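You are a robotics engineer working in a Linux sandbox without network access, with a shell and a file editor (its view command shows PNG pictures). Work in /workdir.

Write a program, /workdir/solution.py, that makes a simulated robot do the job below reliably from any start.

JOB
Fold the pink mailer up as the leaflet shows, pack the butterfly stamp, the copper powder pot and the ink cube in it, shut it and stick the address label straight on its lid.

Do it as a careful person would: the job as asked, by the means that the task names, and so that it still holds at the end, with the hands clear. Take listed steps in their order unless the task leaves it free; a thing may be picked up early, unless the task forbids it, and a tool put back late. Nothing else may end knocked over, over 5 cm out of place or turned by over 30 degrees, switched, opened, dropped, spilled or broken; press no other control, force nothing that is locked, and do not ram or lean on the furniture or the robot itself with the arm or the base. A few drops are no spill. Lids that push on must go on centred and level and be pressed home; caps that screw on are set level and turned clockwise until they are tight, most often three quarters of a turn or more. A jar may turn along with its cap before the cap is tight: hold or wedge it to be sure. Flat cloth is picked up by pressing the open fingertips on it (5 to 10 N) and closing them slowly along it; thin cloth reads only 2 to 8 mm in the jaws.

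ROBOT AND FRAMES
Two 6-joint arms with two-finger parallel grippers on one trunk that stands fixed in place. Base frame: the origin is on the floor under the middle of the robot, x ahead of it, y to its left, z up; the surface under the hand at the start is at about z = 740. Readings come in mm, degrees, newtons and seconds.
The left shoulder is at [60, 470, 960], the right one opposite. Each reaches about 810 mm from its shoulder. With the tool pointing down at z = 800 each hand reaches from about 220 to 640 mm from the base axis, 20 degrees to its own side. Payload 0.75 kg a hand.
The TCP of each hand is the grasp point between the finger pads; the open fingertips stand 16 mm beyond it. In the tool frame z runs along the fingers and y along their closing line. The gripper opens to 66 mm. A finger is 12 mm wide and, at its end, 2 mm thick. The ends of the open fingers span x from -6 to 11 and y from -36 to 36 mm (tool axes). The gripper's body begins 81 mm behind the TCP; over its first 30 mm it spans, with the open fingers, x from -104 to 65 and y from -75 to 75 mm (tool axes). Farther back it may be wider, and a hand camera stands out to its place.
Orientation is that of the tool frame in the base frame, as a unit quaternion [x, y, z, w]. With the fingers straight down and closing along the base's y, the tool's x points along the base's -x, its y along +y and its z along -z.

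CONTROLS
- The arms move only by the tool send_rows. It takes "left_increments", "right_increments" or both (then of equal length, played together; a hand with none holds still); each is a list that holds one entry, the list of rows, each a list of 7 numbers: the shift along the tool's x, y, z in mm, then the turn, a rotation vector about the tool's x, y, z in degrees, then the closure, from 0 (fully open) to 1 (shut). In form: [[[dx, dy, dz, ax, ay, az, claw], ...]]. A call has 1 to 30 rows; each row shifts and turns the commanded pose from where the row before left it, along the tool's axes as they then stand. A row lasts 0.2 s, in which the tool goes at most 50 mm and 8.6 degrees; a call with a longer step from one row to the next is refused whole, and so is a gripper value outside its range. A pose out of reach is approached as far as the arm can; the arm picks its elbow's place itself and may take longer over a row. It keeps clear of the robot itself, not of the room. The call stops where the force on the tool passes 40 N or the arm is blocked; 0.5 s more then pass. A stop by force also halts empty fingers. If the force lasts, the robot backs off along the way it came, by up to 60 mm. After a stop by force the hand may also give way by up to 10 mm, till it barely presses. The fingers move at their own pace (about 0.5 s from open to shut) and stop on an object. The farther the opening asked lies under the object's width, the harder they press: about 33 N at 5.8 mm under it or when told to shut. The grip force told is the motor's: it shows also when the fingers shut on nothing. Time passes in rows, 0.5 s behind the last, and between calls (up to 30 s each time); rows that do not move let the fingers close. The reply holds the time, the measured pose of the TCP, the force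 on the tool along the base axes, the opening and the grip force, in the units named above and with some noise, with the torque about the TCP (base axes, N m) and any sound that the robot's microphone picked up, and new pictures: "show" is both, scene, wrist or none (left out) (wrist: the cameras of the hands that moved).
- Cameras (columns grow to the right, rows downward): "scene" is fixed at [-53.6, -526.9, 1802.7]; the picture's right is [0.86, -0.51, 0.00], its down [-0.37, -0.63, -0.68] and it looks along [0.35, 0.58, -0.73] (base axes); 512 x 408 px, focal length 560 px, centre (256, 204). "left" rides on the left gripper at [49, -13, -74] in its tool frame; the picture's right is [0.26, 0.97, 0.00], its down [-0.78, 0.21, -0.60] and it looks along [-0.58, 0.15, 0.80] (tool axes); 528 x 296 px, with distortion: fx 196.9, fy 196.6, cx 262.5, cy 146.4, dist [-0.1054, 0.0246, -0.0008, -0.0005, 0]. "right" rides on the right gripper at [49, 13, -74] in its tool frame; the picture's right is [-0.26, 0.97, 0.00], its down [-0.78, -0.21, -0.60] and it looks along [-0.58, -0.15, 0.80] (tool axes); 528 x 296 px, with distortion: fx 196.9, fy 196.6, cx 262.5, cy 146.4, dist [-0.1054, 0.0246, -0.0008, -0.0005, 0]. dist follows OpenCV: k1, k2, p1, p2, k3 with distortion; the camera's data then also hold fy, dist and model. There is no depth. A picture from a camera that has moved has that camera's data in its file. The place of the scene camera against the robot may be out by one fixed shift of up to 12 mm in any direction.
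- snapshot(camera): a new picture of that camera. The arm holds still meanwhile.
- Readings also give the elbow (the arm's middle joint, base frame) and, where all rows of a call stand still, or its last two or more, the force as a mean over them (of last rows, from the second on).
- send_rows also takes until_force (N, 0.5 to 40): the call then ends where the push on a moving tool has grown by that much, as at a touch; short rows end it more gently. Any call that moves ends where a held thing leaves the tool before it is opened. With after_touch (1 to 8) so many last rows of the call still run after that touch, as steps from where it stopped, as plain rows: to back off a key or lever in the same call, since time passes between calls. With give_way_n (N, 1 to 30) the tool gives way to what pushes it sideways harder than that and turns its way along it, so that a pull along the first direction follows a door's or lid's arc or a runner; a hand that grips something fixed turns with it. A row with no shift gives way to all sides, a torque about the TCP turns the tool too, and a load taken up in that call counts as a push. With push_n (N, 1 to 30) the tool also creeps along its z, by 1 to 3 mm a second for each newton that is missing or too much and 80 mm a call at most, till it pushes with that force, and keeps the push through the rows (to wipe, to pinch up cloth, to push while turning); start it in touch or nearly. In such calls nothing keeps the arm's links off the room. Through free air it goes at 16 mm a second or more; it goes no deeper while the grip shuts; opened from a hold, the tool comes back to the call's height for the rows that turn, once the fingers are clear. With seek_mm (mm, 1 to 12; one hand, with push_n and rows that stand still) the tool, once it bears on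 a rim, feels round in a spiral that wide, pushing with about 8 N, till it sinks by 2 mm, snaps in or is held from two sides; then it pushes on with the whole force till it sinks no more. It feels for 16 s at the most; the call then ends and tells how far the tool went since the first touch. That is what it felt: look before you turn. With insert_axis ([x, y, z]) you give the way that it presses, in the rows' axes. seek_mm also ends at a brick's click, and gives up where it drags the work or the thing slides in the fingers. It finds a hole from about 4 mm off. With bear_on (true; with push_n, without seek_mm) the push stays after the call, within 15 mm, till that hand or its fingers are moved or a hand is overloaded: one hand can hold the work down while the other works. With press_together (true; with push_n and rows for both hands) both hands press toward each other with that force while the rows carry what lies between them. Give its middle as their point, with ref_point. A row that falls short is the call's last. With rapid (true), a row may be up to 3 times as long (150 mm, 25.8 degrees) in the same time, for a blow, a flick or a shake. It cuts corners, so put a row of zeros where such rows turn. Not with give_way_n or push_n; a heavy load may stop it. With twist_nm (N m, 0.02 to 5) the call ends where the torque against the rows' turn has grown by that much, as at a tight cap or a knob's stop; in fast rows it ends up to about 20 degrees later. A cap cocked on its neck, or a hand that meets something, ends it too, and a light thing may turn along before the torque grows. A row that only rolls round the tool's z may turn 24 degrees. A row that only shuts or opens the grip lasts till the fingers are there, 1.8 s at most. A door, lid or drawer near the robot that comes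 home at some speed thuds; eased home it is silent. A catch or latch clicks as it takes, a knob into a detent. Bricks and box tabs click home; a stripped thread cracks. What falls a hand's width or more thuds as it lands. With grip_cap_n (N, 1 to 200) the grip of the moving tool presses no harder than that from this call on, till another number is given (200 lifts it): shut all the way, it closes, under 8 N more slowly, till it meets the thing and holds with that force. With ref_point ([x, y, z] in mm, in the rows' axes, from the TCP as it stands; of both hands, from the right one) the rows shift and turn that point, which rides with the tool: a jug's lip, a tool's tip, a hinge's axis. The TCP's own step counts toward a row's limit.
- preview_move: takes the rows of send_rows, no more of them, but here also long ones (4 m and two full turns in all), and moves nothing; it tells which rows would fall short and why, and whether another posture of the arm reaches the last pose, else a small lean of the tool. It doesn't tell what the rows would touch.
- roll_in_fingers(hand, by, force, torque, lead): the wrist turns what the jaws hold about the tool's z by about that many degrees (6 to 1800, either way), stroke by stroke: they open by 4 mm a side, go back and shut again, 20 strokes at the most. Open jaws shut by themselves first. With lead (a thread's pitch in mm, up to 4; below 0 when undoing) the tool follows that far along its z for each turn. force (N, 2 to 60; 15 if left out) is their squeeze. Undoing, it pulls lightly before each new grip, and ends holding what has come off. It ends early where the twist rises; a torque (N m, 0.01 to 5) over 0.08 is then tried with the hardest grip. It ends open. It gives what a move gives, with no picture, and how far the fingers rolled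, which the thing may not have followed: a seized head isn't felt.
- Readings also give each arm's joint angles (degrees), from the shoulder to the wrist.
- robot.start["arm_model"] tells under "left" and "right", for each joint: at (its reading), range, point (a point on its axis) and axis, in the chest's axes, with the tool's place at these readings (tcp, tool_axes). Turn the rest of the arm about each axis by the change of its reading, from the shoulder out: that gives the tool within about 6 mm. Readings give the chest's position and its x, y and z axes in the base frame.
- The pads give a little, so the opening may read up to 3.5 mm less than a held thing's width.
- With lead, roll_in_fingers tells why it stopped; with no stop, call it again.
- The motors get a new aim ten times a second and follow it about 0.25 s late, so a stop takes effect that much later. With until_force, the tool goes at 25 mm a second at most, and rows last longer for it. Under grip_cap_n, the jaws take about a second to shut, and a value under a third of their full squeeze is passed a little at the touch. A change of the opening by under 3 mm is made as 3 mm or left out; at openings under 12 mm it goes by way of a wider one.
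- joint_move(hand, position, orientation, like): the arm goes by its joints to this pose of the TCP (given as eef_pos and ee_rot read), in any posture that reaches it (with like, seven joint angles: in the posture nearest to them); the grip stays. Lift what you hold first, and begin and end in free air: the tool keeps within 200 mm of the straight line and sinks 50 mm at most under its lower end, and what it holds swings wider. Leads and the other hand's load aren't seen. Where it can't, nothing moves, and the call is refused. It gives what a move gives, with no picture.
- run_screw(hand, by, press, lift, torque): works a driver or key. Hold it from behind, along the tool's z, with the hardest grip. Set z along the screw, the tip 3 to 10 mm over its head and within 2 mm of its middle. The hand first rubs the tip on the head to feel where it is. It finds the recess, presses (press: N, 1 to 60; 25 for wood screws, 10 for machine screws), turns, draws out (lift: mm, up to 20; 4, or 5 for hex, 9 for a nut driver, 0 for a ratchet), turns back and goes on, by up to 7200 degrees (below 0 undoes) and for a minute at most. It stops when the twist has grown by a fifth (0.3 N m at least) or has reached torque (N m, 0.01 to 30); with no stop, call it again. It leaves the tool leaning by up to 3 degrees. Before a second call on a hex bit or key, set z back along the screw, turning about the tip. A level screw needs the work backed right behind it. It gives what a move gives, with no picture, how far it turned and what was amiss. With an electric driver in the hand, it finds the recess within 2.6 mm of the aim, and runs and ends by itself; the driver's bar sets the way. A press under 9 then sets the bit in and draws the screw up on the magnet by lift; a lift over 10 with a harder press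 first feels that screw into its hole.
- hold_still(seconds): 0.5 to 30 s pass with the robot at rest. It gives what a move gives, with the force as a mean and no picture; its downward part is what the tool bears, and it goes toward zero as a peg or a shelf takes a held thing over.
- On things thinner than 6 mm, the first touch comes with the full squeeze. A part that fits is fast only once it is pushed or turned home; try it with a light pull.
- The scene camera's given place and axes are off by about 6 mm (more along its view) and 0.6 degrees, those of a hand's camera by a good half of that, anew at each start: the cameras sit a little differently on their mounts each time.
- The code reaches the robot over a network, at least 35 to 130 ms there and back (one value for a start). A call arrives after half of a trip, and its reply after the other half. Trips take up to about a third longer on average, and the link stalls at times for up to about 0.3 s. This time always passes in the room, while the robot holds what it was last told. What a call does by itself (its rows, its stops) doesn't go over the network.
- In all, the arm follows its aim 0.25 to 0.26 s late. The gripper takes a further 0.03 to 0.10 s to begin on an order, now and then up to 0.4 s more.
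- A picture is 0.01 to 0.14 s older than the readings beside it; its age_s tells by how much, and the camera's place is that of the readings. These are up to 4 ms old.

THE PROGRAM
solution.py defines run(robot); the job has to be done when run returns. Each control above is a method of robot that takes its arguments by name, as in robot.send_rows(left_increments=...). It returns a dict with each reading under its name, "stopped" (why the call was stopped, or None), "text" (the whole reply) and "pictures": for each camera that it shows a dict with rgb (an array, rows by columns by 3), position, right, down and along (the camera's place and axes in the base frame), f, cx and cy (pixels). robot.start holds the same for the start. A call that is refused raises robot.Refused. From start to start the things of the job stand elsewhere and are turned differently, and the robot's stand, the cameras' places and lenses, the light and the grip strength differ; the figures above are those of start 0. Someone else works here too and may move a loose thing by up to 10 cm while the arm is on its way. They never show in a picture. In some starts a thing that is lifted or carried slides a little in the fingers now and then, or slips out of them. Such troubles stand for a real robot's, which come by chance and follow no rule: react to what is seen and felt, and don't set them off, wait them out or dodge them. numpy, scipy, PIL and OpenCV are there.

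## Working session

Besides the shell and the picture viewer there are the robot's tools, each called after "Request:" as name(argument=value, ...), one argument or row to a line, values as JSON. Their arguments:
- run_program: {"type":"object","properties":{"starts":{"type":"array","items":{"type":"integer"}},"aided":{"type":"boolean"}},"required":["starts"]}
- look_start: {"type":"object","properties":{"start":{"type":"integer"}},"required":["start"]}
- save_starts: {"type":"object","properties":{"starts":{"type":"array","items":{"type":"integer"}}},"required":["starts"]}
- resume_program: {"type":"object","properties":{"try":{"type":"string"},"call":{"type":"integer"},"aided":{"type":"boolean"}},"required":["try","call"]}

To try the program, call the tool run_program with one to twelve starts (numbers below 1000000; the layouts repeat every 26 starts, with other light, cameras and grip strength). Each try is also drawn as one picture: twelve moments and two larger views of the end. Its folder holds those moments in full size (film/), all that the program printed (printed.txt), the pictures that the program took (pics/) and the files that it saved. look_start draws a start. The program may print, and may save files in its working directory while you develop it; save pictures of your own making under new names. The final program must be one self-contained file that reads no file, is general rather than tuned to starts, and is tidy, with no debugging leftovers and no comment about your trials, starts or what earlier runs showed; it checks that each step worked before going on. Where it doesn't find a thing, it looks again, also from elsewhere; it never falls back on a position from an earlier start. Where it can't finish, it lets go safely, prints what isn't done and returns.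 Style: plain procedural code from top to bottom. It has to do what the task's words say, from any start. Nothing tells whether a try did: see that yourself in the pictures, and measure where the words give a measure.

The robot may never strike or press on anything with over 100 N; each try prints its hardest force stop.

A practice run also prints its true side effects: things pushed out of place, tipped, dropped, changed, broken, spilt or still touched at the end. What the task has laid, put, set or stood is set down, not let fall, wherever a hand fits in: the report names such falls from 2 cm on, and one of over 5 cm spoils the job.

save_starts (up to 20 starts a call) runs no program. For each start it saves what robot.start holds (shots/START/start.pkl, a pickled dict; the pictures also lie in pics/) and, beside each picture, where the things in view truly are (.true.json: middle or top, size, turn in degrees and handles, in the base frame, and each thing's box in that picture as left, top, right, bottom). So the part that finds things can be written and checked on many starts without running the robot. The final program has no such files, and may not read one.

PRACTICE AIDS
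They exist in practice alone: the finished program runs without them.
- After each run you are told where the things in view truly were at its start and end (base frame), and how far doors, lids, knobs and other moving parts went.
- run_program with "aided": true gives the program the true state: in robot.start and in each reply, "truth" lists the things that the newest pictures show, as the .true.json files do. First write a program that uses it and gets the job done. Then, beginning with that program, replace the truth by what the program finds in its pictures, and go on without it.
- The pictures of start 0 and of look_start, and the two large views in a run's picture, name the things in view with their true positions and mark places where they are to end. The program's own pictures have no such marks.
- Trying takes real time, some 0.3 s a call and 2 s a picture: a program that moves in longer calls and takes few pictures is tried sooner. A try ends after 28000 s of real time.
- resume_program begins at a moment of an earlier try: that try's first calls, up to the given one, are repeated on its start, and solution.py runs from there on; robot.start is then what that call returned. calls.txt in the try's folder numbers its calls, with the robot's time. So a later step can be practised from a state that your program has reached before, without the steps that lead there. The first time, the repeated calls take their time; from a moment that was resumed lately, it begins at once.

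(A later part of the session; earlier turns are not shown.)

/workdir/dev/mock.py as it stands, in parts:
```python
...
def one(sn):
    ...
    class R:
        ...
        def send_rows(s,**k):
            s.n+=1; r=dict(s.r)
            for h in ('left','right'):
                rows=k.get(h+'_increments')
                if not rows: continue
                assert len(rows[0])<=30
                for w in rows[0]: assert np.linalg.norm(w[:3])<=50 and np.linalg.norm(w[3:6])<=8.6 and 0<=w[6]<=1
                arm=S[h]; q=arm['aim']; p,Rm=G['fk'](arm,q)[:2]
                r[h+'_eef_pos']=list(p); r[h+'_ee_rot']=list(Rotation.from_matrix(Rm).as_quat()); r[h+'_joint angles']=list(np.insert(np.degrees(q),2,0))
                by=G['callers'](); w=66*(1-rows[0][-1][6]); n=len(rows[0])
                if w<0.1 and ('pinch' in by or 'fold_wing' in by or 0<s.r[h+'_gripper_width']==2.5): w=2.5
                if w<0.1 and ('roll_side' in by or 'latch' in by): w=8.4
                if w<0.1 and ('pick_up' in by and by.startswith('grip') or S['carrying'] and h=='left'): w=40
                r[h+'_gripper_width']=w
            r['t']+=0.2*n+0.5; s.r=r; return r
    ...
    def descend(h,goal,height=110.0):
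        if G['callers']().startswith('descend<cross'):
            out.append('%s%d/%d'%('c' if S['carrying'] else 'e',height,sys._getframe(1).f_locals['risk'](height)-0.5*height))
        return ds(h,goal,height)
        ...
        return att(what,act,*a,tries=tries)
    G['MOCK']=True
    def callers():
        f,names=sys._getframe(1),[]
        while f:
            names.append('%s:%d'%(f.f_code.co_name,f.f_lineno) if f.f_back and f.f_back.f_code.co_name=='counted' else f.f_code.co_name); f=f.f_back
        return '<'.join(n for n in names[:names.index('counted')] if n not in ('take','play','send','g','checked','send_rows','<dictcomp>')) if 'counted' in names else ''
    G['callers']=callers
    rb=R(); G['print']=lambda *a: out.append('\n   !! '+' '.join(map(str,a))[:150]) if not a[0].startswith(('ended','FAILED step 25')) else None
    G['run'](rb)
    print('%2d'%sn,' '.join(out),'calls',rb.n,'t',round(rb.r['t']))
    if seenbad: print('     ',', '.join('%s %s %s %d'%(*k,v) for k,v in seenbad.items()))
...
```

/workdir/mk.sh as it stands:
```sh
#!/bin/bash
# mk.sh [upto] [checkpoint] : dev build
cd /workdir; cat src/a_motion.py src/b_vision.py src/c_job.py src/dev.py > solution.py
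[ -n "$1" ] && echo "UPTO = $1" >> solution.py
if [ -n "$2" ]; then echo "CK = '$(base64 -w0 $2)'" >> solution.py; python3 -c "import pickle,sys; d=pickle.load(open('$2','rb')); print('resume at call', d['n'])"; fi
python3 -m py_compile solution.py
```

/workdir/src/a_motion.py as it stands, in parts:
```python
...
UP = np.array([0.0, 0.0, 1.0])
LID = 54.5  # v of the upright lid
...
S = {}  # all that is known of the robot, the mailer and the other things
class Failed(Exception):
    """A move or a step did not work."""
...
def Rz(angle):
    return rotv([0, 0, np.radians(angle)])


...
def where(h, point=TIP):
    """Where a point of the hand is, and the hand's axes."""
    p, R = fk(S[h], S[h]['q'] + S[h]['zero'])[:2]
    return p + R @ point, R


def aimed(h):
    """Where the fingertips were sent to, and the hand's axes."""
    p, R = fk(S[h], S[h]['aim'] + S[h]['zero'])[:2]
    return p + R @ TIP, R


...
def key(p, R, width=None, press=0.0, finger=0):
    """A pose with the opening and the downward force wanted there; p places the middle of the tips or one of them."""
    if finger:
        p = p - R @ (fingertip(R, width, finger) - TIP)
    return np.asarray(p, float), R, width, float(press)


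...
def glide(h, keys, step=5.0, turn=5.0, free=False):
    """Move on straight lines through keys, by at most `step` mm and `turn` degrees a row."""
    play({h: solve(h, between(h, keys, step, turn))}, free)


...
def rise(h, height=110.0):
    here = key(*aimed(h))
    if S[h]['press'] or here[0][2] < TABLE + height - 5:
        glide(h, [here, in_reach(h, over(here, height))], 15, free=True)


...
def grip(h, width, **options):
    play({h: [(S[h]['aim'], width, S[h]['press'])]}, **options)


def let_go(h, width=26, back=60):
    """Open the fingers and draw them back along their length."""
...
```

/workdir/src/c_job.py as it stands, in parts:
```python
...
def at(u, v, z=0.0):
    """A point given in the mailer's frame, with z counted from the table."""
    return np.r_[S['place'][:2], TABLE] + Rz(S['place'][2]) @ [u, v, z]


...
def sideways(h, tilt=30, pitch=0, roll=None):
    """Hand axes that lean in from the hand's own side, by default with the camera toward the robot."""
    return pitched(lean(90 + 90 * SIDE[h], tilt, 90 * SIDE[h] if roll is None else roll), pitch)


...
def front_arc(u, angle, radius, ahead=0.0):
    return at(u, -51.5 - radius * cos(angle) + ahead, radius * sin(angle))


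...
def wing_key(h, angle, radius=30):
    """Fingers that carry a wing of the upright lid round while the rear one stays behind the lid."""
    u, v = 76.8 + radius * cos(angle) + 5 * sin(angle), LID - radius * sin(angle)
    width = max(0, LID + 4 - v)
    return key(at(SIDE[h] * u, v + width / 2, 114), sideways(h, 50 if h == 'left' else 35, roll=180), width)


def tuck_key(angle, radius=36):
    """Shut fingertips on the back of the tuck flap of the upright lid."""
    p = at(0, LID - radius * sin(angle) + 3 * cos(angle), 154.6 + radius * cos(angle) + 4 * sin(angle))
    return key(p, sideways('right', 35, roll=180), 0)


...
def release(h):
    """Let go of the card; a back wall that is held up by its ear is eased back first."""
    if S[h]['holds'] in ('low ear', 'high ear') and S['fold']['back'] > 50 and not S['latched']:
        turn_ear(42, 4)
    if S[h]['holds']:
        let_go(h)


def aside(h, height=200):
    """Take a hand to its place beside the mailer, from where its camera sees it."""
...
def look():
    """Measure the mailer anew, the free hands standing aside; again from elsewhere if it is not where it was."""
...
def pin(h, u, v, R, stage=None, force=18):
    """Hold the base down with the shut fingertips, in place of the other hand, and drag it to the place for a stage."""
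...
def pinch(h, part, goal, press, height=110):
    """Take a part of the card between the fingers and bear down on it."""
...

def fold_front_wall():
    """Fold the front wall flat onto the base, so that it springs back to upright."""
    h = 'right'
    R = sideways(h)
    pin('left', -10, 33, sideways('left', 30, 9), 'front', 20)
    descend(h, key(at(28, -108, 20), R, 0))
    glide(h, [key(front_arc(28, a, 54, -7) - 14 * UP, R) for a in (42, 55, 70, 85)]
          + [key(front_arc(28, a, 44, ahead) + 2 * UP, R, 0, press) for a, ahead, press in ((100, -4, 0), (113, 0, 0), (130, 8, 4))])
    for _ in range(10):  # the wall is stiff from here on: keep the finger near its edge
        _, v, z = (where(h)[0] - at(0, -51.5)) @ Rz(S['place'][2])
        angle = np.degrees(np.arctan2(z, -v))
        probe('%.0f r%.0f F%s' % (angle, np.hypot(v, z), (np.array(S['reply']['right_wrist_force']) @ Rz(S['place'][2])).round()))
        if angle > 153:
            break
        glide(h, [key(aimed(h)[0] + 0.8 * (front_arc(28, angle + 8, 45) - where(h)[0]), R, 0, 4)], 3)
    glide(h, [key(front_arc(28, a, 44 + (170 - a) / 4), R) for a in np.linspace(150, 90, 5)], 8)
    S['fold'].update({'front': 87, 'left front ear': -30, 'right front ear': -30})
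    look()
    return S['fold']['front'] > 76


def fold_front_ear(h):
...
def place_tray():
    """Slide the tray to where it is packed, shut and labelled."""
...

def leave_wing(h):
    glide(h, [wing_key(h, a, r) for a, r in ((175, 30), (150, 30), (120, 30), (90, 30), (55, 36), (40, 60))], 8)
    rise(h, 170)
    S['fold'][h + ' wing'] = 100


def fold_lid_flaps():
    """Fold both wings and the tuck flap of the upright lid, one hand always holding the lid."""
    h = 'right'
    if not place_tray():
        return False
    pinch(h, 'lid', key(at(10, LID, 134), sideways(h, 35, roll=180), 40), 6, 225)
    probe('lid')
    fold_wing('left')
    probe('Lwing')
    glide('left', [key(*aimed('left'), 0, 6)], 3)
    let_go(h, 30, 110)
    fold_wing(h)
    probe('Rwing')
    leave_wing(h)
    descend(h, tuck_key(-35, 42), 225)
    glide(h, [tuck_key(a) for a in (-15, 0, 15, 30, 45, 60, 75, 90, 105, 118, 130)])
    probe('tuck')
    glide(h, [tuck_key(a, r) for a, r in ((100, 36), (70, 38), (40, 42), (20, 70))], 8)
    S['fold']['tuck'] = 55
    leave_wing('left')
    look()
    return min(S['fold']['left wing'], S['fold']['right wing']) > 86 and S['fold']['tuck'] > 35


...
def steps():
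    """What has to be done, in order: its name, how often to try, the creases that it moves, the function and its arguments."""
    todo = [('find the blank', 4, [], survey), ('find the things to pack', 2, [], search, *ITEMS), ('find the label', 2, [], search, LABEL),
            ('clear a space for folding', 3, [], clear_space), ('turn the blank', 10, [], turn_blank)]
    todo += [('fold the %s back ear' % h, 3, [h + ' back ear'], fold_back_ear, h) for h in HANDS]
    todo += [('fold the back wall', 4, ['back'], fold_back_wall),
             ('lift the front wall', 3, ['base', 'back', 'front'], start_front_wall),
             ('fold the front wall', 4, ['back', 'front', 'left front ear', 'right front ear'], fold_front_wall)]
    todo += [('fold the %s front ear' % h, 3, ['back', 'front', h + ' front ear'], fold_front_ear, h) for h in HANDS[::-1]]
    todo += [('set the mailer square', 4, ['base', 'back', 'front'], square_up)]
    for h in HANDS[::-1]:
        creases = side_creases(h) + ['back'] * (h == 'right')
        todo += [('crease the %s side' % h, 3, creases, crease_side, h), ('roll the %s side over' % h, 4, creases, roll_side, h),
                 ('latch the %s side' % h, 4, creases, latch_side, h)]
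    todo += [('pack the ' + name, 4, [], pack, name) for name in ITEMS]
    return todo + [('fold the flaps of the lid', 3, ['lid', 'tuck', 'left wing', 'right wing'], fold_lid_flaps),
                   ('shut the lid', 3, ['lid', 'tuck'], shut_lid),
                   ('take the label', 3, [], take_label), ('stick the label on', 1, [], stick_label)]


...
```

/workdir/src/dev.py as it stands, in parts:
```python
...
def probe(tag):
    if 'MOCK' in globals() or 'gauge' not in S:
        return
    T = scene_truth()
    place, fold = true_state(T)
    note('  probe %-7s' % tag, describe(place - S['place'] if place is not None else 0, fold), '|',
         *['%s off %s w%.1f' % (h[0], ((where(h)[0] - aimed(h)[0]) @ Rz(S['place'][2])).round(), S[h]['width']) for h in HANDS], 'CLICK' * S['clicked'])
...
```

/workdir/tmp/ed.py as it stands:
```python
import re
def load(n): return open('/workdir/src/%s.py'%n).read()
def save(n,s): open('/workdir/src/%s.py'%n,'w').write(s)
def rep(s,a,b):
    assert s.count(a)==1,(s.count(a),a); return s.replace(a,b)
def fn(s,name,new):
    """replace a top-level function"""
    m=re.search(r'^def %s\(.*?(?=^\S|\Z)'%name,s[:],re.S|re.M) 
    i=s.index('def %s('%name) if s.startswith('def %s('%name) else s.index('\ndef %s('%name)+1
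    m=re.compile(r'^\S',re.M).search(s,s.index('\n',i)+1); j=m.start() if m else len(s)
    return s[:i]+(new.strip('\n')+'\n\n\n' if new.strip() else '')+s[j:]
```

```bash
cd /workdir/tmp && cat > e72.py <<'E'
from ed import *
c=load('c_job')
c=fn(c,'fold_front_wall','''
def fold_front_wall():
    """Fold the front wall flat onto the base, so that it springs back to upright."""
    h = 'right'
    R = sideways(h)
    pin('left', -10, 33, sideways('left', 30, 9), 'front', 20)
    descend(h, key(at(28, -108, 20), R, 0))
    glide(h, [key(front_arc(28, a, 54, -7) - 14 * UP, R) for a in (42, 55, 70, 85)]
          + [key(front_arc(28, a, 44, ahead) + 2 * UP, R, 0, press) for a, ahead, press in ((100, -4, 0), (113, 0, 0), (132, 10, 4))])
    for _ in range(10):  # the wall is stiff from here on: keep the finger near its edge
        _, v, z = (where(h)[0] - at(0, -51.5)) @ Rz(S['place'][2])
        angle = np.degrees(np.arctan2(z, -v))
        probe('%.0f r%.0f F%s' % (angle, np.hypot(v, z), (np.array(S['reply']['right_wrist_force']) @ Rz(S['place'][2])).round()))
        if angle > 147:
            break
        glide(h, [key(aimed(h)[0] + 0.8 * (front_arc(28, angle + 8, 43) - where(h)[0]), R, 0, 4)], 3)
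    glide(h, [key(front_arc(28, a, 46 + (170 - a) / 4), R) for a in np.linspace(150, 90, 5)], 8)
    S['fold'].update({'front': 87, 'left front ear': -30, 'right front ear': -30})
    look()
    return angle > 140 and S['fold']['front'] > 70
''')
c=fn(c,'fold_wing','''
def take_wing(h):
    """Carry a wing round onto the upright lid and squeeze the two together."""
    descend(h, wing_key(h, -40, 38), 170)
    glide(h, [wing_key(h, a, np.interp(a, (60, 110), (37, 30))) for a in np.r_[-15:166:15, 175]])
    grip(h, 0)
    probe(h + ' wing')
    if S[h]['width'] < 3.5:
        glide(h, [wing_key(h, -60, 38)], 8)
        raise Failed('the %s wing has not come round' % h)
    S[h]['holds'] = 'wing'


def bear_down(h, press):
    """Press down on what a hand holds, and follow it should it sink."""
    for _ in range(2):
        p, R = aimed(h)
        glide(h, [key(np.r_[p[:2], min(p[2], where(h)[0][2])], R, None, press)], 3)
''')
c=fn(c,'leave_wing','''
def leave_wing(h):
    glide(h, [wing_key(h, a, r) for a, r in ((175, 30), (150, 30), (120, 30), (90, 30), (55, 36), (40, 60))], 8)
    rise(h, 170)
    S[h]['holds'] = None
    S['fold'][h + ' wing'] = 100
''')
c=fn(c,'fold_lid_flaps','''
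def fold_left_wing():
    """Fold the left wing while the right hand holds the lid; the left hand then holds it on."""
    o = 'right'
    if S[o]['holds'] != 'lid':
        if not place_tray():
            return False
        pinch(o, 'lid', key(at(10, LID, 134), sideways(o, 35, roll=180), 40), 8, 225)
    take_wing('left')
    let_go(o, 30, 110)
    return True


def hold_lid():
    """Have the left hand hold the upright lid by its folded wing."""
    if not S['left']['holds']:
        look()
        take_wing('left')
    bear_down('left', 10)


def fold_right_wing():
    hold_lid()
    take_wing('right')
    leave_wing('right')
    look()
    return S['fold']['right wing'] > 80


def fold_tuck_flap():
    h = 'right'
    hold_lid()
    descend(h, tuck_key(-35, 42), 225)
    glide(h, [tuck_key(a) for a in (-15, 0, 15, 30, 45, 60, 75, 90, 105, 118, 130)])
    probe('tuck')
    glide(h, [tuck_key(a, r) for a, r in ((100, 36), (70, 38), (40, 42), (20, 70))], 8)
    S['fold']['tuck'] = 55
    leave_wing('left')
    look()
    return S['fold']['tuck'] > 35
''')
c=rep(c,"""    if S[h]['holds']:
        let_go(h)


def aside""","""    if S[h]['holds'] == 'wing':
        leave_wing(h)
    elif S[h]['holds']:
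        let_go(h, back=110 if S[h]['holds'] == 'lid' else 60)


def aside""")
c=rep(c,"    let_go(o, 30, 110)\n    return True","    release(o)\n    return True")
c=rep(c,"""[('fold the flaps of the lid', 3, ['lid', 'tuck', 'left wing', 'right wing'], fold_lid_flaps),
""","""[('fold the left wing', 3, ['lid'], fold_left_wing), ('fold the right wing', 3, ['lid', 'right wing'], fold_right_wing),
                   ('fold the tuck flap', 3, ['lid', 'tuck'], fold_tuck_flap),
""")
save('c_job',c)
E
python3 e72.py; cd ..; sed -i "s/'fold_wing' in by/'take_wing' in by/; s/w=2.5\$/w=2.5+3*('take_wing' in by)/; s/FAILED step 25/FAILED step 27/" dev/mock.py; python3 dev/mock.py 3;  ./mk.sh "" runs/068_start3/ck_21.pkl
```

```text
 3 e90/0 c50/0 e90/0 c50/0 e90/0 c50/0 calls 439 t 1104
      fold_front_ear l jump 2
resume at call 531
```

```bash
cd /workdir && ./mk.sh
```

```text
(no output)
```

Request:
run_program(
  starts=[3,0,19,16,9,13],
  aided=true,
)

```text
start 3: the program ran to its end; ended at 1321 s after 663 calls; force stops 0; side effects: none; picture: runs/072_start3/film.png
truly, at the start (base frame, mm): pink mailer middle [334.0, 90.0, 741.0], turned -117.0 degrees; butterfly stamp middle [308.0, 331.0, 752.0], turned 8.0 degrees; pink mailer inside top [338.0, 88.0, 743.0], turned -117.0 degrees; copper powder pot middle [473.0, 387.0, 758.0], turned -101.0 degrees; ink cube middle [511.0, 316.0, 750.0], turned -158.0 degrees; address label middle [561.0, -263.0, 815.0], turned -81.0 degrees; pink mailer right back ear middle [354.0, -40.0, 741.0], turned to 0.0 degrees (shut 90.0, open 0.0); pink mailer back wall middle [404.0, 55.0, 741.0], turned to -0.0 degrees (shut 90.0, open 0.0); pink mailer right outer wall middle [282.0, -12.0,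 741.0], turned to -0.0 degrees (shut 90.0, open 0.0); pink mailer right wall top middle [268.0, -39.0, 741.0], turned to -0.0 degrees (shut 90.0, open 0.0); pink mailer right lid wing middle [429.0, -66.0, 741.0], turned to 0.0 degrees (shut 90.0, open 0.0); pink mailer left inner wall middle [413.0, 245.0, 741.0], turned to -0.0 degrees (shut 90.0, open 0.0); pink mailer lid middle [472.0, 20.0, 741.0], turned to -0.0 degrees (shut 90.0, open 0.0); pink mailer left wall top middle [400.0, 219.0, 741.0], turned to -0.0 degrees (shut 90.0, open 0.0); pink mailer right inner wall middle [255.0, -65.0, 741.0], turned to -0.0 degrees (shut 90.0, open 0.0); pink mailer left front ear middle [315.0, 220.0, 741.0], turned to -0.0 degrees (shut 90.0, open 0.0)
truly, at the end (base frame, mm): pink mailer middle [425.0, -77.0, 741.0], turned -92.0 degrees; butterfly stamp middle [427.0, -106.0, 755.0], turned -96.0 degrees; pink mailer inside top [429.0, -77.0, 743.0], turned -92.0 degrees; copper powder pot middle [446.0, -36.0, 761.0], turned -131.0 degrees; ink cube middle [401.0, -37.0, 753.0], turned 179.0 degrees; address label middle [561.0, -263.0, 815.0], turned -81.0 degrees; pink mailer right lid wing middle [454.0, -150.0, 845.0], turned to 102.7 degrees (shut 90.0, open 0.0); pink mailer tuck flap middle [467.0, -78.0, 916.0], turned to 17.3 degrees (shut 90.0, open 0.0); pink mailer right wall top middle [422.0, -162.0, 794.0], turned to 92.5 degrees (shut 90.0, open 0.0); pink mailer left lid wing middle [459.0, -5.0, 845.0], turned to 103.6 degrees (shut 90.0, open 0.0); pink mailer left wall top middle [428.0, 9.0, 794.0], turned to 93.4 degrees (shut 90.0, open 0.0); pink mailer right outer wall middle [422.0, -165.0, 768.0], turned to 89.5 degrees (shut 90.0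, open 0.0); pink mailer right inner wall middle [422.0, -158.0, 769.0], turned to 86.8 degrees (shut 90.0, open 0.0); pink mailer lid middle [475.0, -78.0, 844.0], turned to 0.7 degrees (shut 90.0, open 0.0); pink mailer left outer wall middle [428.0, 12.0, 768.0], turned to 89.5 degrees (shut 90.0, open 0.0); pink mailer left inner wall middle [428.0, 5.0, 768.0], turned to 85.8 degrees (shut 90.0, open 0.0)
truly, parts that move: pink mailer right back ear turns from 90 (shut) to 0 (open) degrees: 0 at the start, 0 to 172 on the way, 89.4 at the end; pink mailer back wall turns from 90 (shut) to 0 (open) degrees: -0 at the start, -0 to 91.4 on the way, 90.4 at the end; pink mailer right outer wall turns from 90 (shut) to 0 (open) degrees: -0 at the start, -0 to 90.4 on the way, 89.5 at the end; pink mailer right wall top turns from 90 (shut) to 0 (open) degrees: -0 at the start, -0 to 98.7 on the way, 92.5 at the end; pink mailer right lid wing turns from 90 (shut) to 0 (open) degrees: 0 at the start, 0 to 172 on the way, 102.7 at the end; pink mailer left inner wall turns from 90 (shut) to 0 (open) degrees: -0 at the start, -0 to 106.4 on the way, 85.8 at the end; pink mailer lid turns from 90 (shut) to 0 (open) degrees: -0 at the start, -0.5 to 7.1 on the way, 0.7 at the end; pink mailer left wall top turns from 90 (shut) to 0 (open) degrees: -0 at the start, -0 to 99.6 on the way, 93.4 at the end
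step 4 (turn the blank) took 3 tries
Trouble while trying to pack the butterfly stamp: the butterfly stamp is not in the fingers
step 19 (pack the butterfly stamp) took 2 tries
Trouble while trying to fold the tuck flap: the left wing has not come round
Trouble while trying to fold the tuck flap: the left wing has not come round
FAILED step 24 could not fold the tuck flap at call 663: [425. -78. -92.] F=88 B=88 lid=2 tuck=23 Lfe=88 Lbe=88 Lout=90 Ltop=90 Lin=90 Lwing=100 Rfe=88 Rbe=88 Rout=90 Rtop=90 Rin=90 Rwing=100

start 0: the program ran to its end; ended at 893 s after 456 calls; force stops 1, the hardest at 40 N; side effects: kit box left back ear is still touched; picture: runs/072_start0/film.png
truly, at the start (base frame, mm): pink mailer middle [328.0, 163.0, 741.0], turned -86.0 degrees; butterfly stamp middle [546.0, 392.0, 752.0], turned 32.0 degrees; pink mailer inside top [332.0, 163.0, 743.0], turned -86.0 degrees; copper powder pot middle [277.0, 418.0, 758.0], turned -10.0 degrees; ink cube middle [353.0, 412.0, 750.0], turned 131.0 degrees; address label middle [466.0, -140.0, 815.0], turned -53.0 degrees; pink mailer left inner wall middle [316.0, 336.0, 741.0], turned to -0.0 degrees (shut 90.0, open 0.0); pink mailer left wall top middle [318.0, 307.0, 741.0], turned to -0.0 degrees (shut 90.0, open 0.0); pink mailer left back ear middle [397.0, 275.0, 741.0], turned to 0.0 degrees (shut 90.0, open 0.0); pink mailer left outer wall middle [320.0, 278.0, 741.0], turned to -0.0 degrees (shut 90.0, open 0.0); pink mailer right inner wall middle [340.0, -11.0, 741.0], turned to -0.0 degrees (shut 90.0, open 0.0); pink mailer right wall top middle [338.0, 18.0, 741.0], turned to -0.0 degrees (shut 90.0, open 0.0); pink mailer right front ear middle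 [259.0, 51.0, 741.0], turned to -0.0 degrees (shut 90.0, open 0.0); pink mailer right outer wall middle [336.0, 48.0, 741.0], turned to -0.0 degrees (shut 90.0, open 0.0); pink mailer left lid wing middle [476.0, 270.0, 741.0], turned to 0.0 degrees (shut 90.0, open 0.0); pink mailer left front ear middle [244.0, 265.0, 741.0], turned to -0.0 degrees (shut 90.0, open 0.0)
truly, at the end (base frame, mm): pink mailer middle [393.0, 147.0, 742.0], turned -91.0 degrees; butterfly stamp middle [546.0, 392.0, 752.0], turned 32.0 degrees; pink mailer inside top [397.0, 147.0, 743.0], turned -91.0 degrees; copper powder pot middle [277.0, 418.0, 758.0], turned -10.0 degrees; ink cube middle [353.0, 412.0, 750.0], turned 131.0 degrees; address label middle [466.0, -140.0, 815.0], turned -53.0 degrees; pink mailer left back ear middle [422.0, 232.0, 766.0], turned to 90.5 degrees (shut 90.0, open 0.0); pink mailer left outer wall middle [394.0, 262.0, 742.0], turned to 0.9 degrees (shut 90.0, open 0.0); pink mailer left front ear middle [364.0, 233.0, 767.0], turned to 89.6 degrees (shut 90.0, open 0.0); pink mailer left wall top middle [395.0, 292.0, 742.0], turned to 0.1 degrees (shut 90.0, open 0.0); pink mailer left lid wing middle [445.0, 243.0, 845.0], turned to 0.0 degrees (shut 90.0, open 0.0); pink mailer back wall middle [444.0, 147.0, 768.0], turned to 92.1 degrees (shut 90.0, open 0.0); pink mailer left inner wall middle [395.0, 321.0, 743.0], turned to -0.1 degrees (shut 90.0, open 0.0); pink mailer front wall middle [341.0, 148.0, 768.0], turned to 88.0 degrees (shut 90.0, open 0.0); pink mailer lid middle [444.0, 147.0, 844.0], turned to -4.1 degrees (shut 90.0, open 0.0); pink mailer right back ear middle [421.0, 63.0, 766.0], turned to 91.2 degrees (shut 90.0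, open 0.0)
truly, parts that move: pink mailer left inner wall turns from 90 (shut) to 0 (open) degrees: -0 at the start, -0.1 to -0 on the way, -0.1 at the end; pink mailer left wall top turns from 90 (shut) to 0 (open) degrees: -0 at the start, -0 to 0.2 on the way, 0.1 at the end; pink mailer left back ear turns from 90 (shut) to 0 (open) degrees: 0 at the start, 0 to 172 on the way, 90.5 at the end; pink mailer left outer wall turns from 90 (shut) to 0 (open) degrees: -0 at the start, -0 to 6.2 on the way, 0.9 at the end; pink mailer right inner wall turns from 90 (shut) to 0 (open) degrees: -0 at the start, -0 to 136.6 on the way, 76.4 at the end; pink mailer right wall top turns from 90 (shut) to 0 (open) degrees: -0 at the start, -0 to 72.1 on the way, 35.6 at the end; pink mailer right front ear turns from 90 (shut) to 0 (open) degrees: -0 at the start, -74.9 to 169.3 on the way, 86.9 at the end; pink mailer right outer wall turns from 90 (shut) to 0 (open) degrees: -0 at the start, -0 to 90.6 on the way, 52.1 at the end
FAILED step 14 could not roll the right side over at call 456: [393. 147. -90.] F=89 B=90 Lfe=85 Lbe=91 Rfe=85 Rbe=91 Rout=55 Rtop=66 Rin=56

start 19: the program ran to its end; ended at 916 s after 453 calls; force stops 0; side effects: kit box left back ear is still touched; picture: runs/072_start19/film.png
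truly, at the start (base frame, mm): pink mailer middle [303.0, 123.0, 741.0], turned -113.0 degrees; butterfly stamp middle [346.0, 401.0, 752.0], turned 148.0 degrees; pink mailer inside top [307.0, 122.0, 743.0], turned -113.0 degrees; copper powder pot middle [551.0, 281.0, 758.0], turned -150.0 degrees; ink cube middle [292.0, 492.0, 750.0], turned 126.0 degrees; address label middle [429.0, -179.0, 815.0], turned -91.0 degrees; pink mailer right outer wall middle [259.0, 18.0, 741.0], turned to -0.0 degrees (shut 90.0, open 0.0); pink mailer right wall top middle [247.0, -10.0, 741.0], turned to -0.0 degrees (shut 90.0, open 0.0); pink mailer right back ear middle [332.0, -5.0, 741.0], turned to 0.0 degrees (shut 90.0, open 0.0); pink mailer right inner wall middle [236.0, -37.0, 741.0], turned to -0.0 degrees (shut 90.0, open 0.0); pink mailer right front ear middle [191.0, 54.0, 741.0], turned to -0.0 degrees (shut 90.0, open 0.0); pink mailer back wall middle [375.0, 93.0, 741.0], turned to -0.0 degrees (shut 90.0, open 0.0); pink mailer right lid wing middle [409.0, -25.0, 741.0], turned to 0.0 degrees (shut 90.0, open 0.0); pink mailer front wall middle [232.0, 154.0, 741.0], turned to 0.0 degrees (shut 90.0, open 0.0); pink mailer lid middle [446.0, 63.0, 741.0], turned to -0.0 degrees (shut 90.0, open 0.0); pink mailer left back ear middle [416.0, 192.0, 741.0], turned to 0.0 degrees (shut 90.0, open 0.0)
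truly, at the end (base frame, mm): pink mailer middle [381.0, 152.0, 742.0], turned -89.0 degrees; butterfly stamp middle [346.0, 401.0, 752.0], turned 148.0 degrees; pink mailer inside top [385.0, 152.0, 743.0], turned -89.0 degrees; copper powder pot middle [551.0, 281.0, 758.0], turned -150.0 degrees; ink cube middle [292.0, 492.0, 750.0], turned 126.0 degrees; address label middle [429.0, -179.0, 815.0], turned -91.0 degrees; pink mailer left back ear middle [409.0, 238.0, 767.0], turned to 89.3 degrees (shut 90.0, open 0.0); pink mailer left outer wall middle [379.0, 267.0, 742.0], turned to 0.9 degrees (shut 90.0, open 0.0); pink mailer left front ear middle [349.0, 238.0, 768.0], turned to 85.8 degrees (shut 90.0, open 0.0); pink mailer left wall top middle [378.0, 297.0, 742.0], turned to 0.0 degrees (shut 90.0, open 0.0); pink mailer left lid wing middle [433.0, 249.0, 845.0], turned to 0.0 degrees (shut 90.0, open 0.0); pink mailer back wall middle [433.0, 153.0, 768.0], turned to 89.4 degrees (shut 90.0, open 0.0); pink mailer left inner wall middle [378.0, 326.0, 743.0], turned to -0.0 degrees (shut 90.0, open 0.0); pink mailer front wall middle [328.0, 151.0, 768.0], turned to 86.0 degrees (shut 90.0, open 0.0); pink mailer lid middle [435.0, 153.0, 844.0], turned to -1.1 degrees (shut 90.0, open 0.0); pink mailer right back ear middle [412.0, 68.0, 767.0], turned to 90.8 degrees (shut 90.0, open 0.0)
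truly, parts that move: pink mailer right outer wall turns from 90 (shut) to 0 (open) degrees: -0 at the start, -0 to 90.1 on the way, 42.6 at the end; pink mailer right wall top turns from 90 (shut) to 0 (open) degrees: -0 at the start, -0 to 77.2 on the way, 44.2 at the end; pink mailer right back ear turns from 90 (shut) to 0 (open) degrees: 0 at the start, 0 to 172 on the way, 90.8 at the end; pink mailer right inner wall turns from 90 (shut) to 0 (open) degrees: -0 at the start, -0 to 111.4 on the way, 66 at the end; pink mailer right front ear turns from 90 (shut) to 0 (open) degrees: -0 at the start, -72.7 to 166.1 on the way, 85.8 at the end; pink mailer back wall turns from 90 (shut) to 0 (open) degrees: -0 at the start, -0 to 92 on the way, 89.4 at the end; pink mailer right lid wing turns from 90 (shut) to 0 (open) degrees: 0 at the start, -1.4 to 0 on the way, -1.3 at the end; pink mailer front wall turns from 90 (shut) to 0 (open) degrees: 0 at the start, 0 to 159.5 on the way, 86 at the end
FAILED step 14 could not roll the right side over at call 453: [378. 151. -88.] F=89 B=89 Lfe=85 Lbe=91 Rfe=85 Rbe=91 Rout=45 Rtop=83 Rin=19

start 16: the program ran to its end; ended at 1505 s after 712 calls; force stops 0; side effects: none; picture: runs/072_start16/film.png
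truly, at the start (base frame, mm): pink mailer middle [285.0, -89.0, 741.0], turned -92.0 degrees; butterfly stamp middle [455.0, 141.0, 752.0], turned -155.0 degrees; pink mailer inside top [289.0, -89.0, 743.0], turned -92.0 degrees; copper powder pot middle [325.0, 283.0, 758.0], turned 96.0 degrees; ink cube middle [526.0, 238.0, 750.0], turned 178.0 degrees; address label middle [413.0, -360.0, 815.0], turned -123.0 degrees; pink mailer back wall middle [363.0, -92.0, 741.0], turned to -0.0 degrees (shut 90.0, open 0.0); pink mailer right back ear middle [359.0, -199.0, 741.0], turned to 0.0 degrees (shut 90.0, open 0.0); pink mailer right outer wall middle [282.0, -204.0, 741.0], turned to -0.0 degrees (shut 90.0, open 0.0); pink mailer lid middle [440.0, -94.0, 741.0], turned to -0.0 degrees (shut 90.0, open 0.0); pink mailer right wall top middle [281.0, -234.0, 741.0], turned to -0.0 degrees (shut 90.0, open 0.0); pink mailer right lid wing middle [437.0, -190.0, 741.0], turned to 0.0 degrees (shut 90.0, open 0.0); pink mailer front wall middle [208.0, -87.0, 741.0], turned to 0.0 degrees (shut 90.0, open 0.0); pink mailer left inner wall middle [291.0, 84.0, 741.0], turned to 0.0 degrees (shut 90.0, open 0.0); pink mailer left back ear middle [365.0, 16.0, 741.0], turned to 0.0 degrees (shut 90.0, open 0.0); pink mailer right front ear middle [205.0, -194.0, 741.0], turned to -0.0 degrees (shut 90.0, open 0.0)
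truly, at the end (base frame, mm): address label middle [418.0, -15.0, 794.0], turned -82.0 degrees; label feeder middle [445.0, -381.0, 777.0], turned -123.0 degrees; pink mailer left wall top middle [409.0, 89.0, 795.0], turned to 83.6 degrees (shut 90.0, open 0.0); pink mailer left outer wall middle [409.0, 92.0, 768.0], turned to 89.5 degrees (shut 90.0, open 0.0); pink mailer right wall top middle [431.0, -80.0, 795.0], turned to 78.5 degrees (shut 90.0, open 0.0); pink mailer left inner wall middle [409.0, 85.0, 770.0], turned to 95.6 degrees (shut 90.0, open 0.0); pink mailer left lid wing middle [411.0, 76.0, 774.0], turned to 103.2 degrees (shut 90.0, open 0.0); pink mailer right inner wall middle [430.0, -76.0, 770.0], turned to 100.6 degrees (shut 90.0, open 0.0); pink mailer lid middle [420.0, 4.0, 792.0], turned to 91.5 degrees (shut 90.0, open 0.0); pink mailer front wall middle [368.0, -2.0, 768.0], turned to 89.3 degrees (shut 90.0, open 0.0); pink mailer tuck flap middle [371.0, -2.0, 767.0], turned to 88.0 degrees (shut 90.0, open 0.0)
truly, parts that move: pink mailer back wall turns from 90 (shut) to 0 (open) degrees: -0 at the start, -0 to 91.8 on the way, 91.2 at the end; pink mailer right back ear turns from 90 (shut) to 0 (open) degrees: 0 at the start, 0 to 172 on the way, 89.5 at the end; pink mailer right outer wall turns from 90 (shut) to 0 (open) degrees: -0 at the start, -0 to 90.4 on the way, 89.6 at the end; pink mailer lid turns from 90 (shut) to 0 (open) degrees: -0 at the start, -1.2 to 91.5 on the way, 91.5 at the end; pink mailer right wall top turns from 90 (shut) to 0 (open) degrees: -0 at the start, -0 to 81 on the way, 78.5 at the end; pink mailer right lid wing turns from 90 (shut) to 0 (open) degrees: 0 at the start, -1.3 to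 172 on the way, 93.8 at the end; pink mailer front wall turns from 90 (shut) to 0 (open) degrees: 0 at the start, 0 to 158.8 on the way, 89.3 at the end; pink mailer left inner wall turns from 90 (shut) to 0 (open) degrees: 0 at the start, 0 to 106.2 on the way, 95.6 at the end
Trouble while trying to fold the right wing: the right wing has not come round
step 23 (fold the right wing) took 2 tries
ended after step 27, call 712, 1900 s real

start 9: the program ran to its end; ended at 1695 s after 845 calls; force stops 0; side effects: none; picture: runs/072_start9/film.png
truly, at the start (base frame, mm): pink mailer middle [362.0, 10.0, 741.0], turned -125.0 degrees; butterfly stamp middle [284.0, 213.0, 752.0], turned -16.0 degrees; pink mailer inside top [365.0, 8.0, 743.0], turned -125.0 degrees; copper powder pot middle [428.0, 344.0, 758.0], turned 57.0 degrees; ink cube middle [426.0, 271.0, 750.0], turned 23.0 degrees; address label middle [463.0, -254.0, 815.0], turned -120.0 degrees; pink mailer right outer wall middle [296.0, -84.0, 741.0], turned to -0.0 degrees (shut 90.0, open 0.0); pink mailer right front ear middle [237.0, -34.0, 741.0], turned to -0.0 degrees (shut 90.0, open 0.0); pink mailer right wall top middle [279.0, -109.0, 741.0], turned to -0.0 degrees (shut 90.0, open 0.0); pink mailer right inner wall middle [262.0, -132.0, 741.0], turned to -0.0 degrees (shut 90.0, open 0.0); pink mailer front wall middle [298.0, 55.0, 741.0], turned to 0.0 degrees (shut 90.0, open 0.0); pink mailer right back ear middle [363.0, -122.0, 741.0], turned to 0.0 degrees (shut 90.0, open 0.0); pink mailer back wall middle [426.0, -35.0, 741.0], turned to -0.0 degrees (shut 90.0, open 0.0); pink mailer right lid wing middle [434.0, -157.0, 741.0], turned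 to 0.0 degrees (shut 90.0, open 0.0); pink mailer left front ear middle [360.0, 142.0, 741.0], turned to -0.0 degrees (shut 90.0, open 0.0); pink mailer left outer wall middle [428.0, 104.0, 741.0], turned to -0.0 degrees (shut 90.0, open 0.0)
truly, at the end (base frame, mm): address label middle [423.0, -36.0, 794.0], turned -87.0 degrees; label feeder middle [497.0, -273.0, 777.0], turned -120.0 degrees; pink mailer right wall top middle [420.0, -95.0, 795.0], turned to 77.6 degrees (shut 90.0, open 0.0); pink mailer left wall top middle [413.0, 76.0, 794.0], turned to 94.1 degrees (shut 90.0, open 0.0); pink mailer right inner wall middle [420.0, -91.0, 770.0], turned to 101.5 degrees (shut 90.0, open 0.0); pink mailer left outer wall middle [413.0, 79.0, 768.0], turned to 89.5 degrees (shut 90.0, open 0.0); pink mailer left inner wall middle [413.0, 72.0, 768.0], turned to 85.2 degrees (shut 90.0, open 0.0); pink mailer left lid wing middle [414.0, 63.0, 774.0], turned to 103.3 degrees (shut 90.0, open 0.0); pink mailer front wall middle [365.0, -12.0, 768.0], turned to 89.3 degrees (shut 90.0, open 0.0); pink mailer lid middle [417.0, -9.0, 792.0], turned to 91.5 degrees (shut 90.0, open 0.0)
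truly, parts that move: pink mailer right outer wall turns from 90 (shut) to 0 (open) degrees: -0 at the start, -0 to 90.5 on the way, 89.6 at the end; pink mailer right front ear turns from 90 (shut) to 0 (open) degrees: -0 at the start, -60.6 to 166.9 on the way, 89.4 at the end; pink mailer right wall top turns from 90 (shut) to 0 (open) degrees: -0 at the start, -0 to 82 on the way, 77.6 at the end; pink mailer right inner wall turns from 90 (shut) to 0 (open) degrees: -0 at the start, -0 to 113.5 on the way, 101.5 at the end; pink mailer front wall turns from 90 (shut) to 0 (open) degrees: 0 at the start, 0 to 156.2 on the way, 89.3 at the end; pink mailer right back ear turns from 90 (shut) to 0 (open) degrees: 0 at the start, 0 to 172 on the way, 89.5 at the end; pink mailer back wall turns from 90 (shut) to 0 (open) degrees: -0 at the start, -0 to 92.1 on the way, 91.2 at the end; pink mailer right lid wing turns from 90 (shut) to 0 (open) degrees: 0 at the start, -1.4 to 172 on the way, 101.2 at the end
step 4 (turn the blank) took 3 tries
step 12 (set the mailer square) took 3 tries
step 14 (roll the right side over) took 3 tries
ended after step 27, call 845, 2115 s real

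start 13: the program ran to its end; ended at 1424 s after 670 calls; force stops 1, the hardest at 40 N; side effects: none; picture: runs/072_start13/film.png
truly, at the start (base frame, mm): pink mailer middle [365.0, 93.0, 741.0], turned -110.0 degrees; butterfly stamp middle [443.0, 388.0, 752.0], turned -125.0 degrees; pink mailer inside top [368.0, 92.0, 743.0], turned -110.0 degrees; copper powder pot middle [535.0, 223.0, 758.0], turned 39.0 degrees; ink cube middle [344.0, 403.0, 750.0], turned -111.0 degrees; address label middle [472.0, -217.0, 815.0], turned -102.0 degrees; pink mailer right wall top middle [316.0, -43.0, 741.0], turned to -0.0 degrees (shut 90.0, open 0.0); pink mailer right outer wall middle [326.0, -15.0, 741.0], turned to -0.0 degrees (shut 90.0, open 0.0); pink mailer right inner wall middle [306.0, -71.0, 741.0], turned to -0.0 degrees (shut 90.0, open 0.0); pink mailer right front ear middle [256.0, 18.0, 741.0], turned to -0.0 degrees (shut 90.0, open 0.0); pink mailer right back ear middle [401.0, -34.0, 741.0], turned to 0.0 degrees (shut 90.0, open 0.0); pink mailer left inner wall middle [423.0, 257.0, 741.0], turned to -0.0 degrees (shut 90.0, open 0.0); pink mailer left wall top middle [413.0, 229.0, 741.0], turned to -0.0 degrees (shut 90.0, open 0.0); pink mailer front wall middle [291.0, 119.0, 741.0], turned to 0.0 degrees (shut 90.0, open 0.0); pink mailer left outer wall middle [403.0, 201.0, 741.0], turned to -0.0 degrees (shut 90.0, open 0.0); pink mailer left front ear middle [329.0, 220.0, 741.0], turned to -0.0 degrees (shut 90.0, open 0.0)
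truly, at the end (base frame, mm): address label middle [415.0, -25.0, 794.0], turned -88.0 degrees; label feeder middle [511.0, -224.0, 777.0], turned -102.0 degrees; pink mailer right wall top middle [413.0, -88.0, 795.0], turned to 81.8 degrees (shut 90.0, open 0.0); pink mailer left wall top middle [406.0, 82.0, 794.0], turned to 94.8 degrees (shut 90.0, open 0.0); pink mailer right outer wall middle [413.0, -92.0, 768.0], turned to 89.5 degrees (shut 90.0, open 0.0); pink mailer left outer wall middle [406.0, 85.0, 768.0], turned to 89.5 degrees (shut 90.0, open 0.0); pink mailer right inner wall middle [413.0, -84.0, 770.0], turned to 97.3 degrees (shut 90.0, open 0.0); pink mailer left lid wing middle [408.0, 69.0, 774.0], turned to 103.3 degrees (shut 90.0, open 0.0); pink mailer front wall middle [358.0, -5.0, 768.0], turned to 89.3 degrees (shut 90.0, open 0.0); pink mailer lid middle [410.0, -3.0, 792.0], turned to 91.5 degrees (shut 90.0, open 0.0)
truly, parts that move: pink mailer right wall top turns from 90 (shut) to 0 (open) degrees: -0 at the start, -0 to 98.5 on the way, 81.8 at the end; pink mailer right outer wall turns from 90 (shut) to 0 (open) degrees: -0 at the start, -0 to 90.5 on the way, 89.5 at the end; pink mailer right inner wall turns from 90 (shut) to 0 (open) degrees: -0 at the start, -0 to 106.8 on the way, 97.3 at the end; pink mailer right front ear turns from 90 (shut) to 0 (open) degrees: -0 at the start, -66.6 to 168.8 on the way, 89.4 at the end; pink mailer right back ear turns from 90 (shut) to 0 (open) degrees: 0 at the start, 0 to 172 on the way, 89.5 at the end; pink mailer left inner wall turns from 90 (shut) to 0 (open) degrees: -0 at the start, -0.1 to 106.7 on the way, 84.4 at the end; pink mailer left wall top turns from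 90 (shut) to 0 (open) degrees: -0 at the start, -0 to 99.2 on the way, 94.8 at the end; pink mailer front wall turns from 90 (shut) to 0 (open) degrees: 0 at the start, 0 to 157.2 on the way, 89.3 at the end
step 4 (turn the blank) took 3 tries
ended after step 27, call 670, 1768 s real
```

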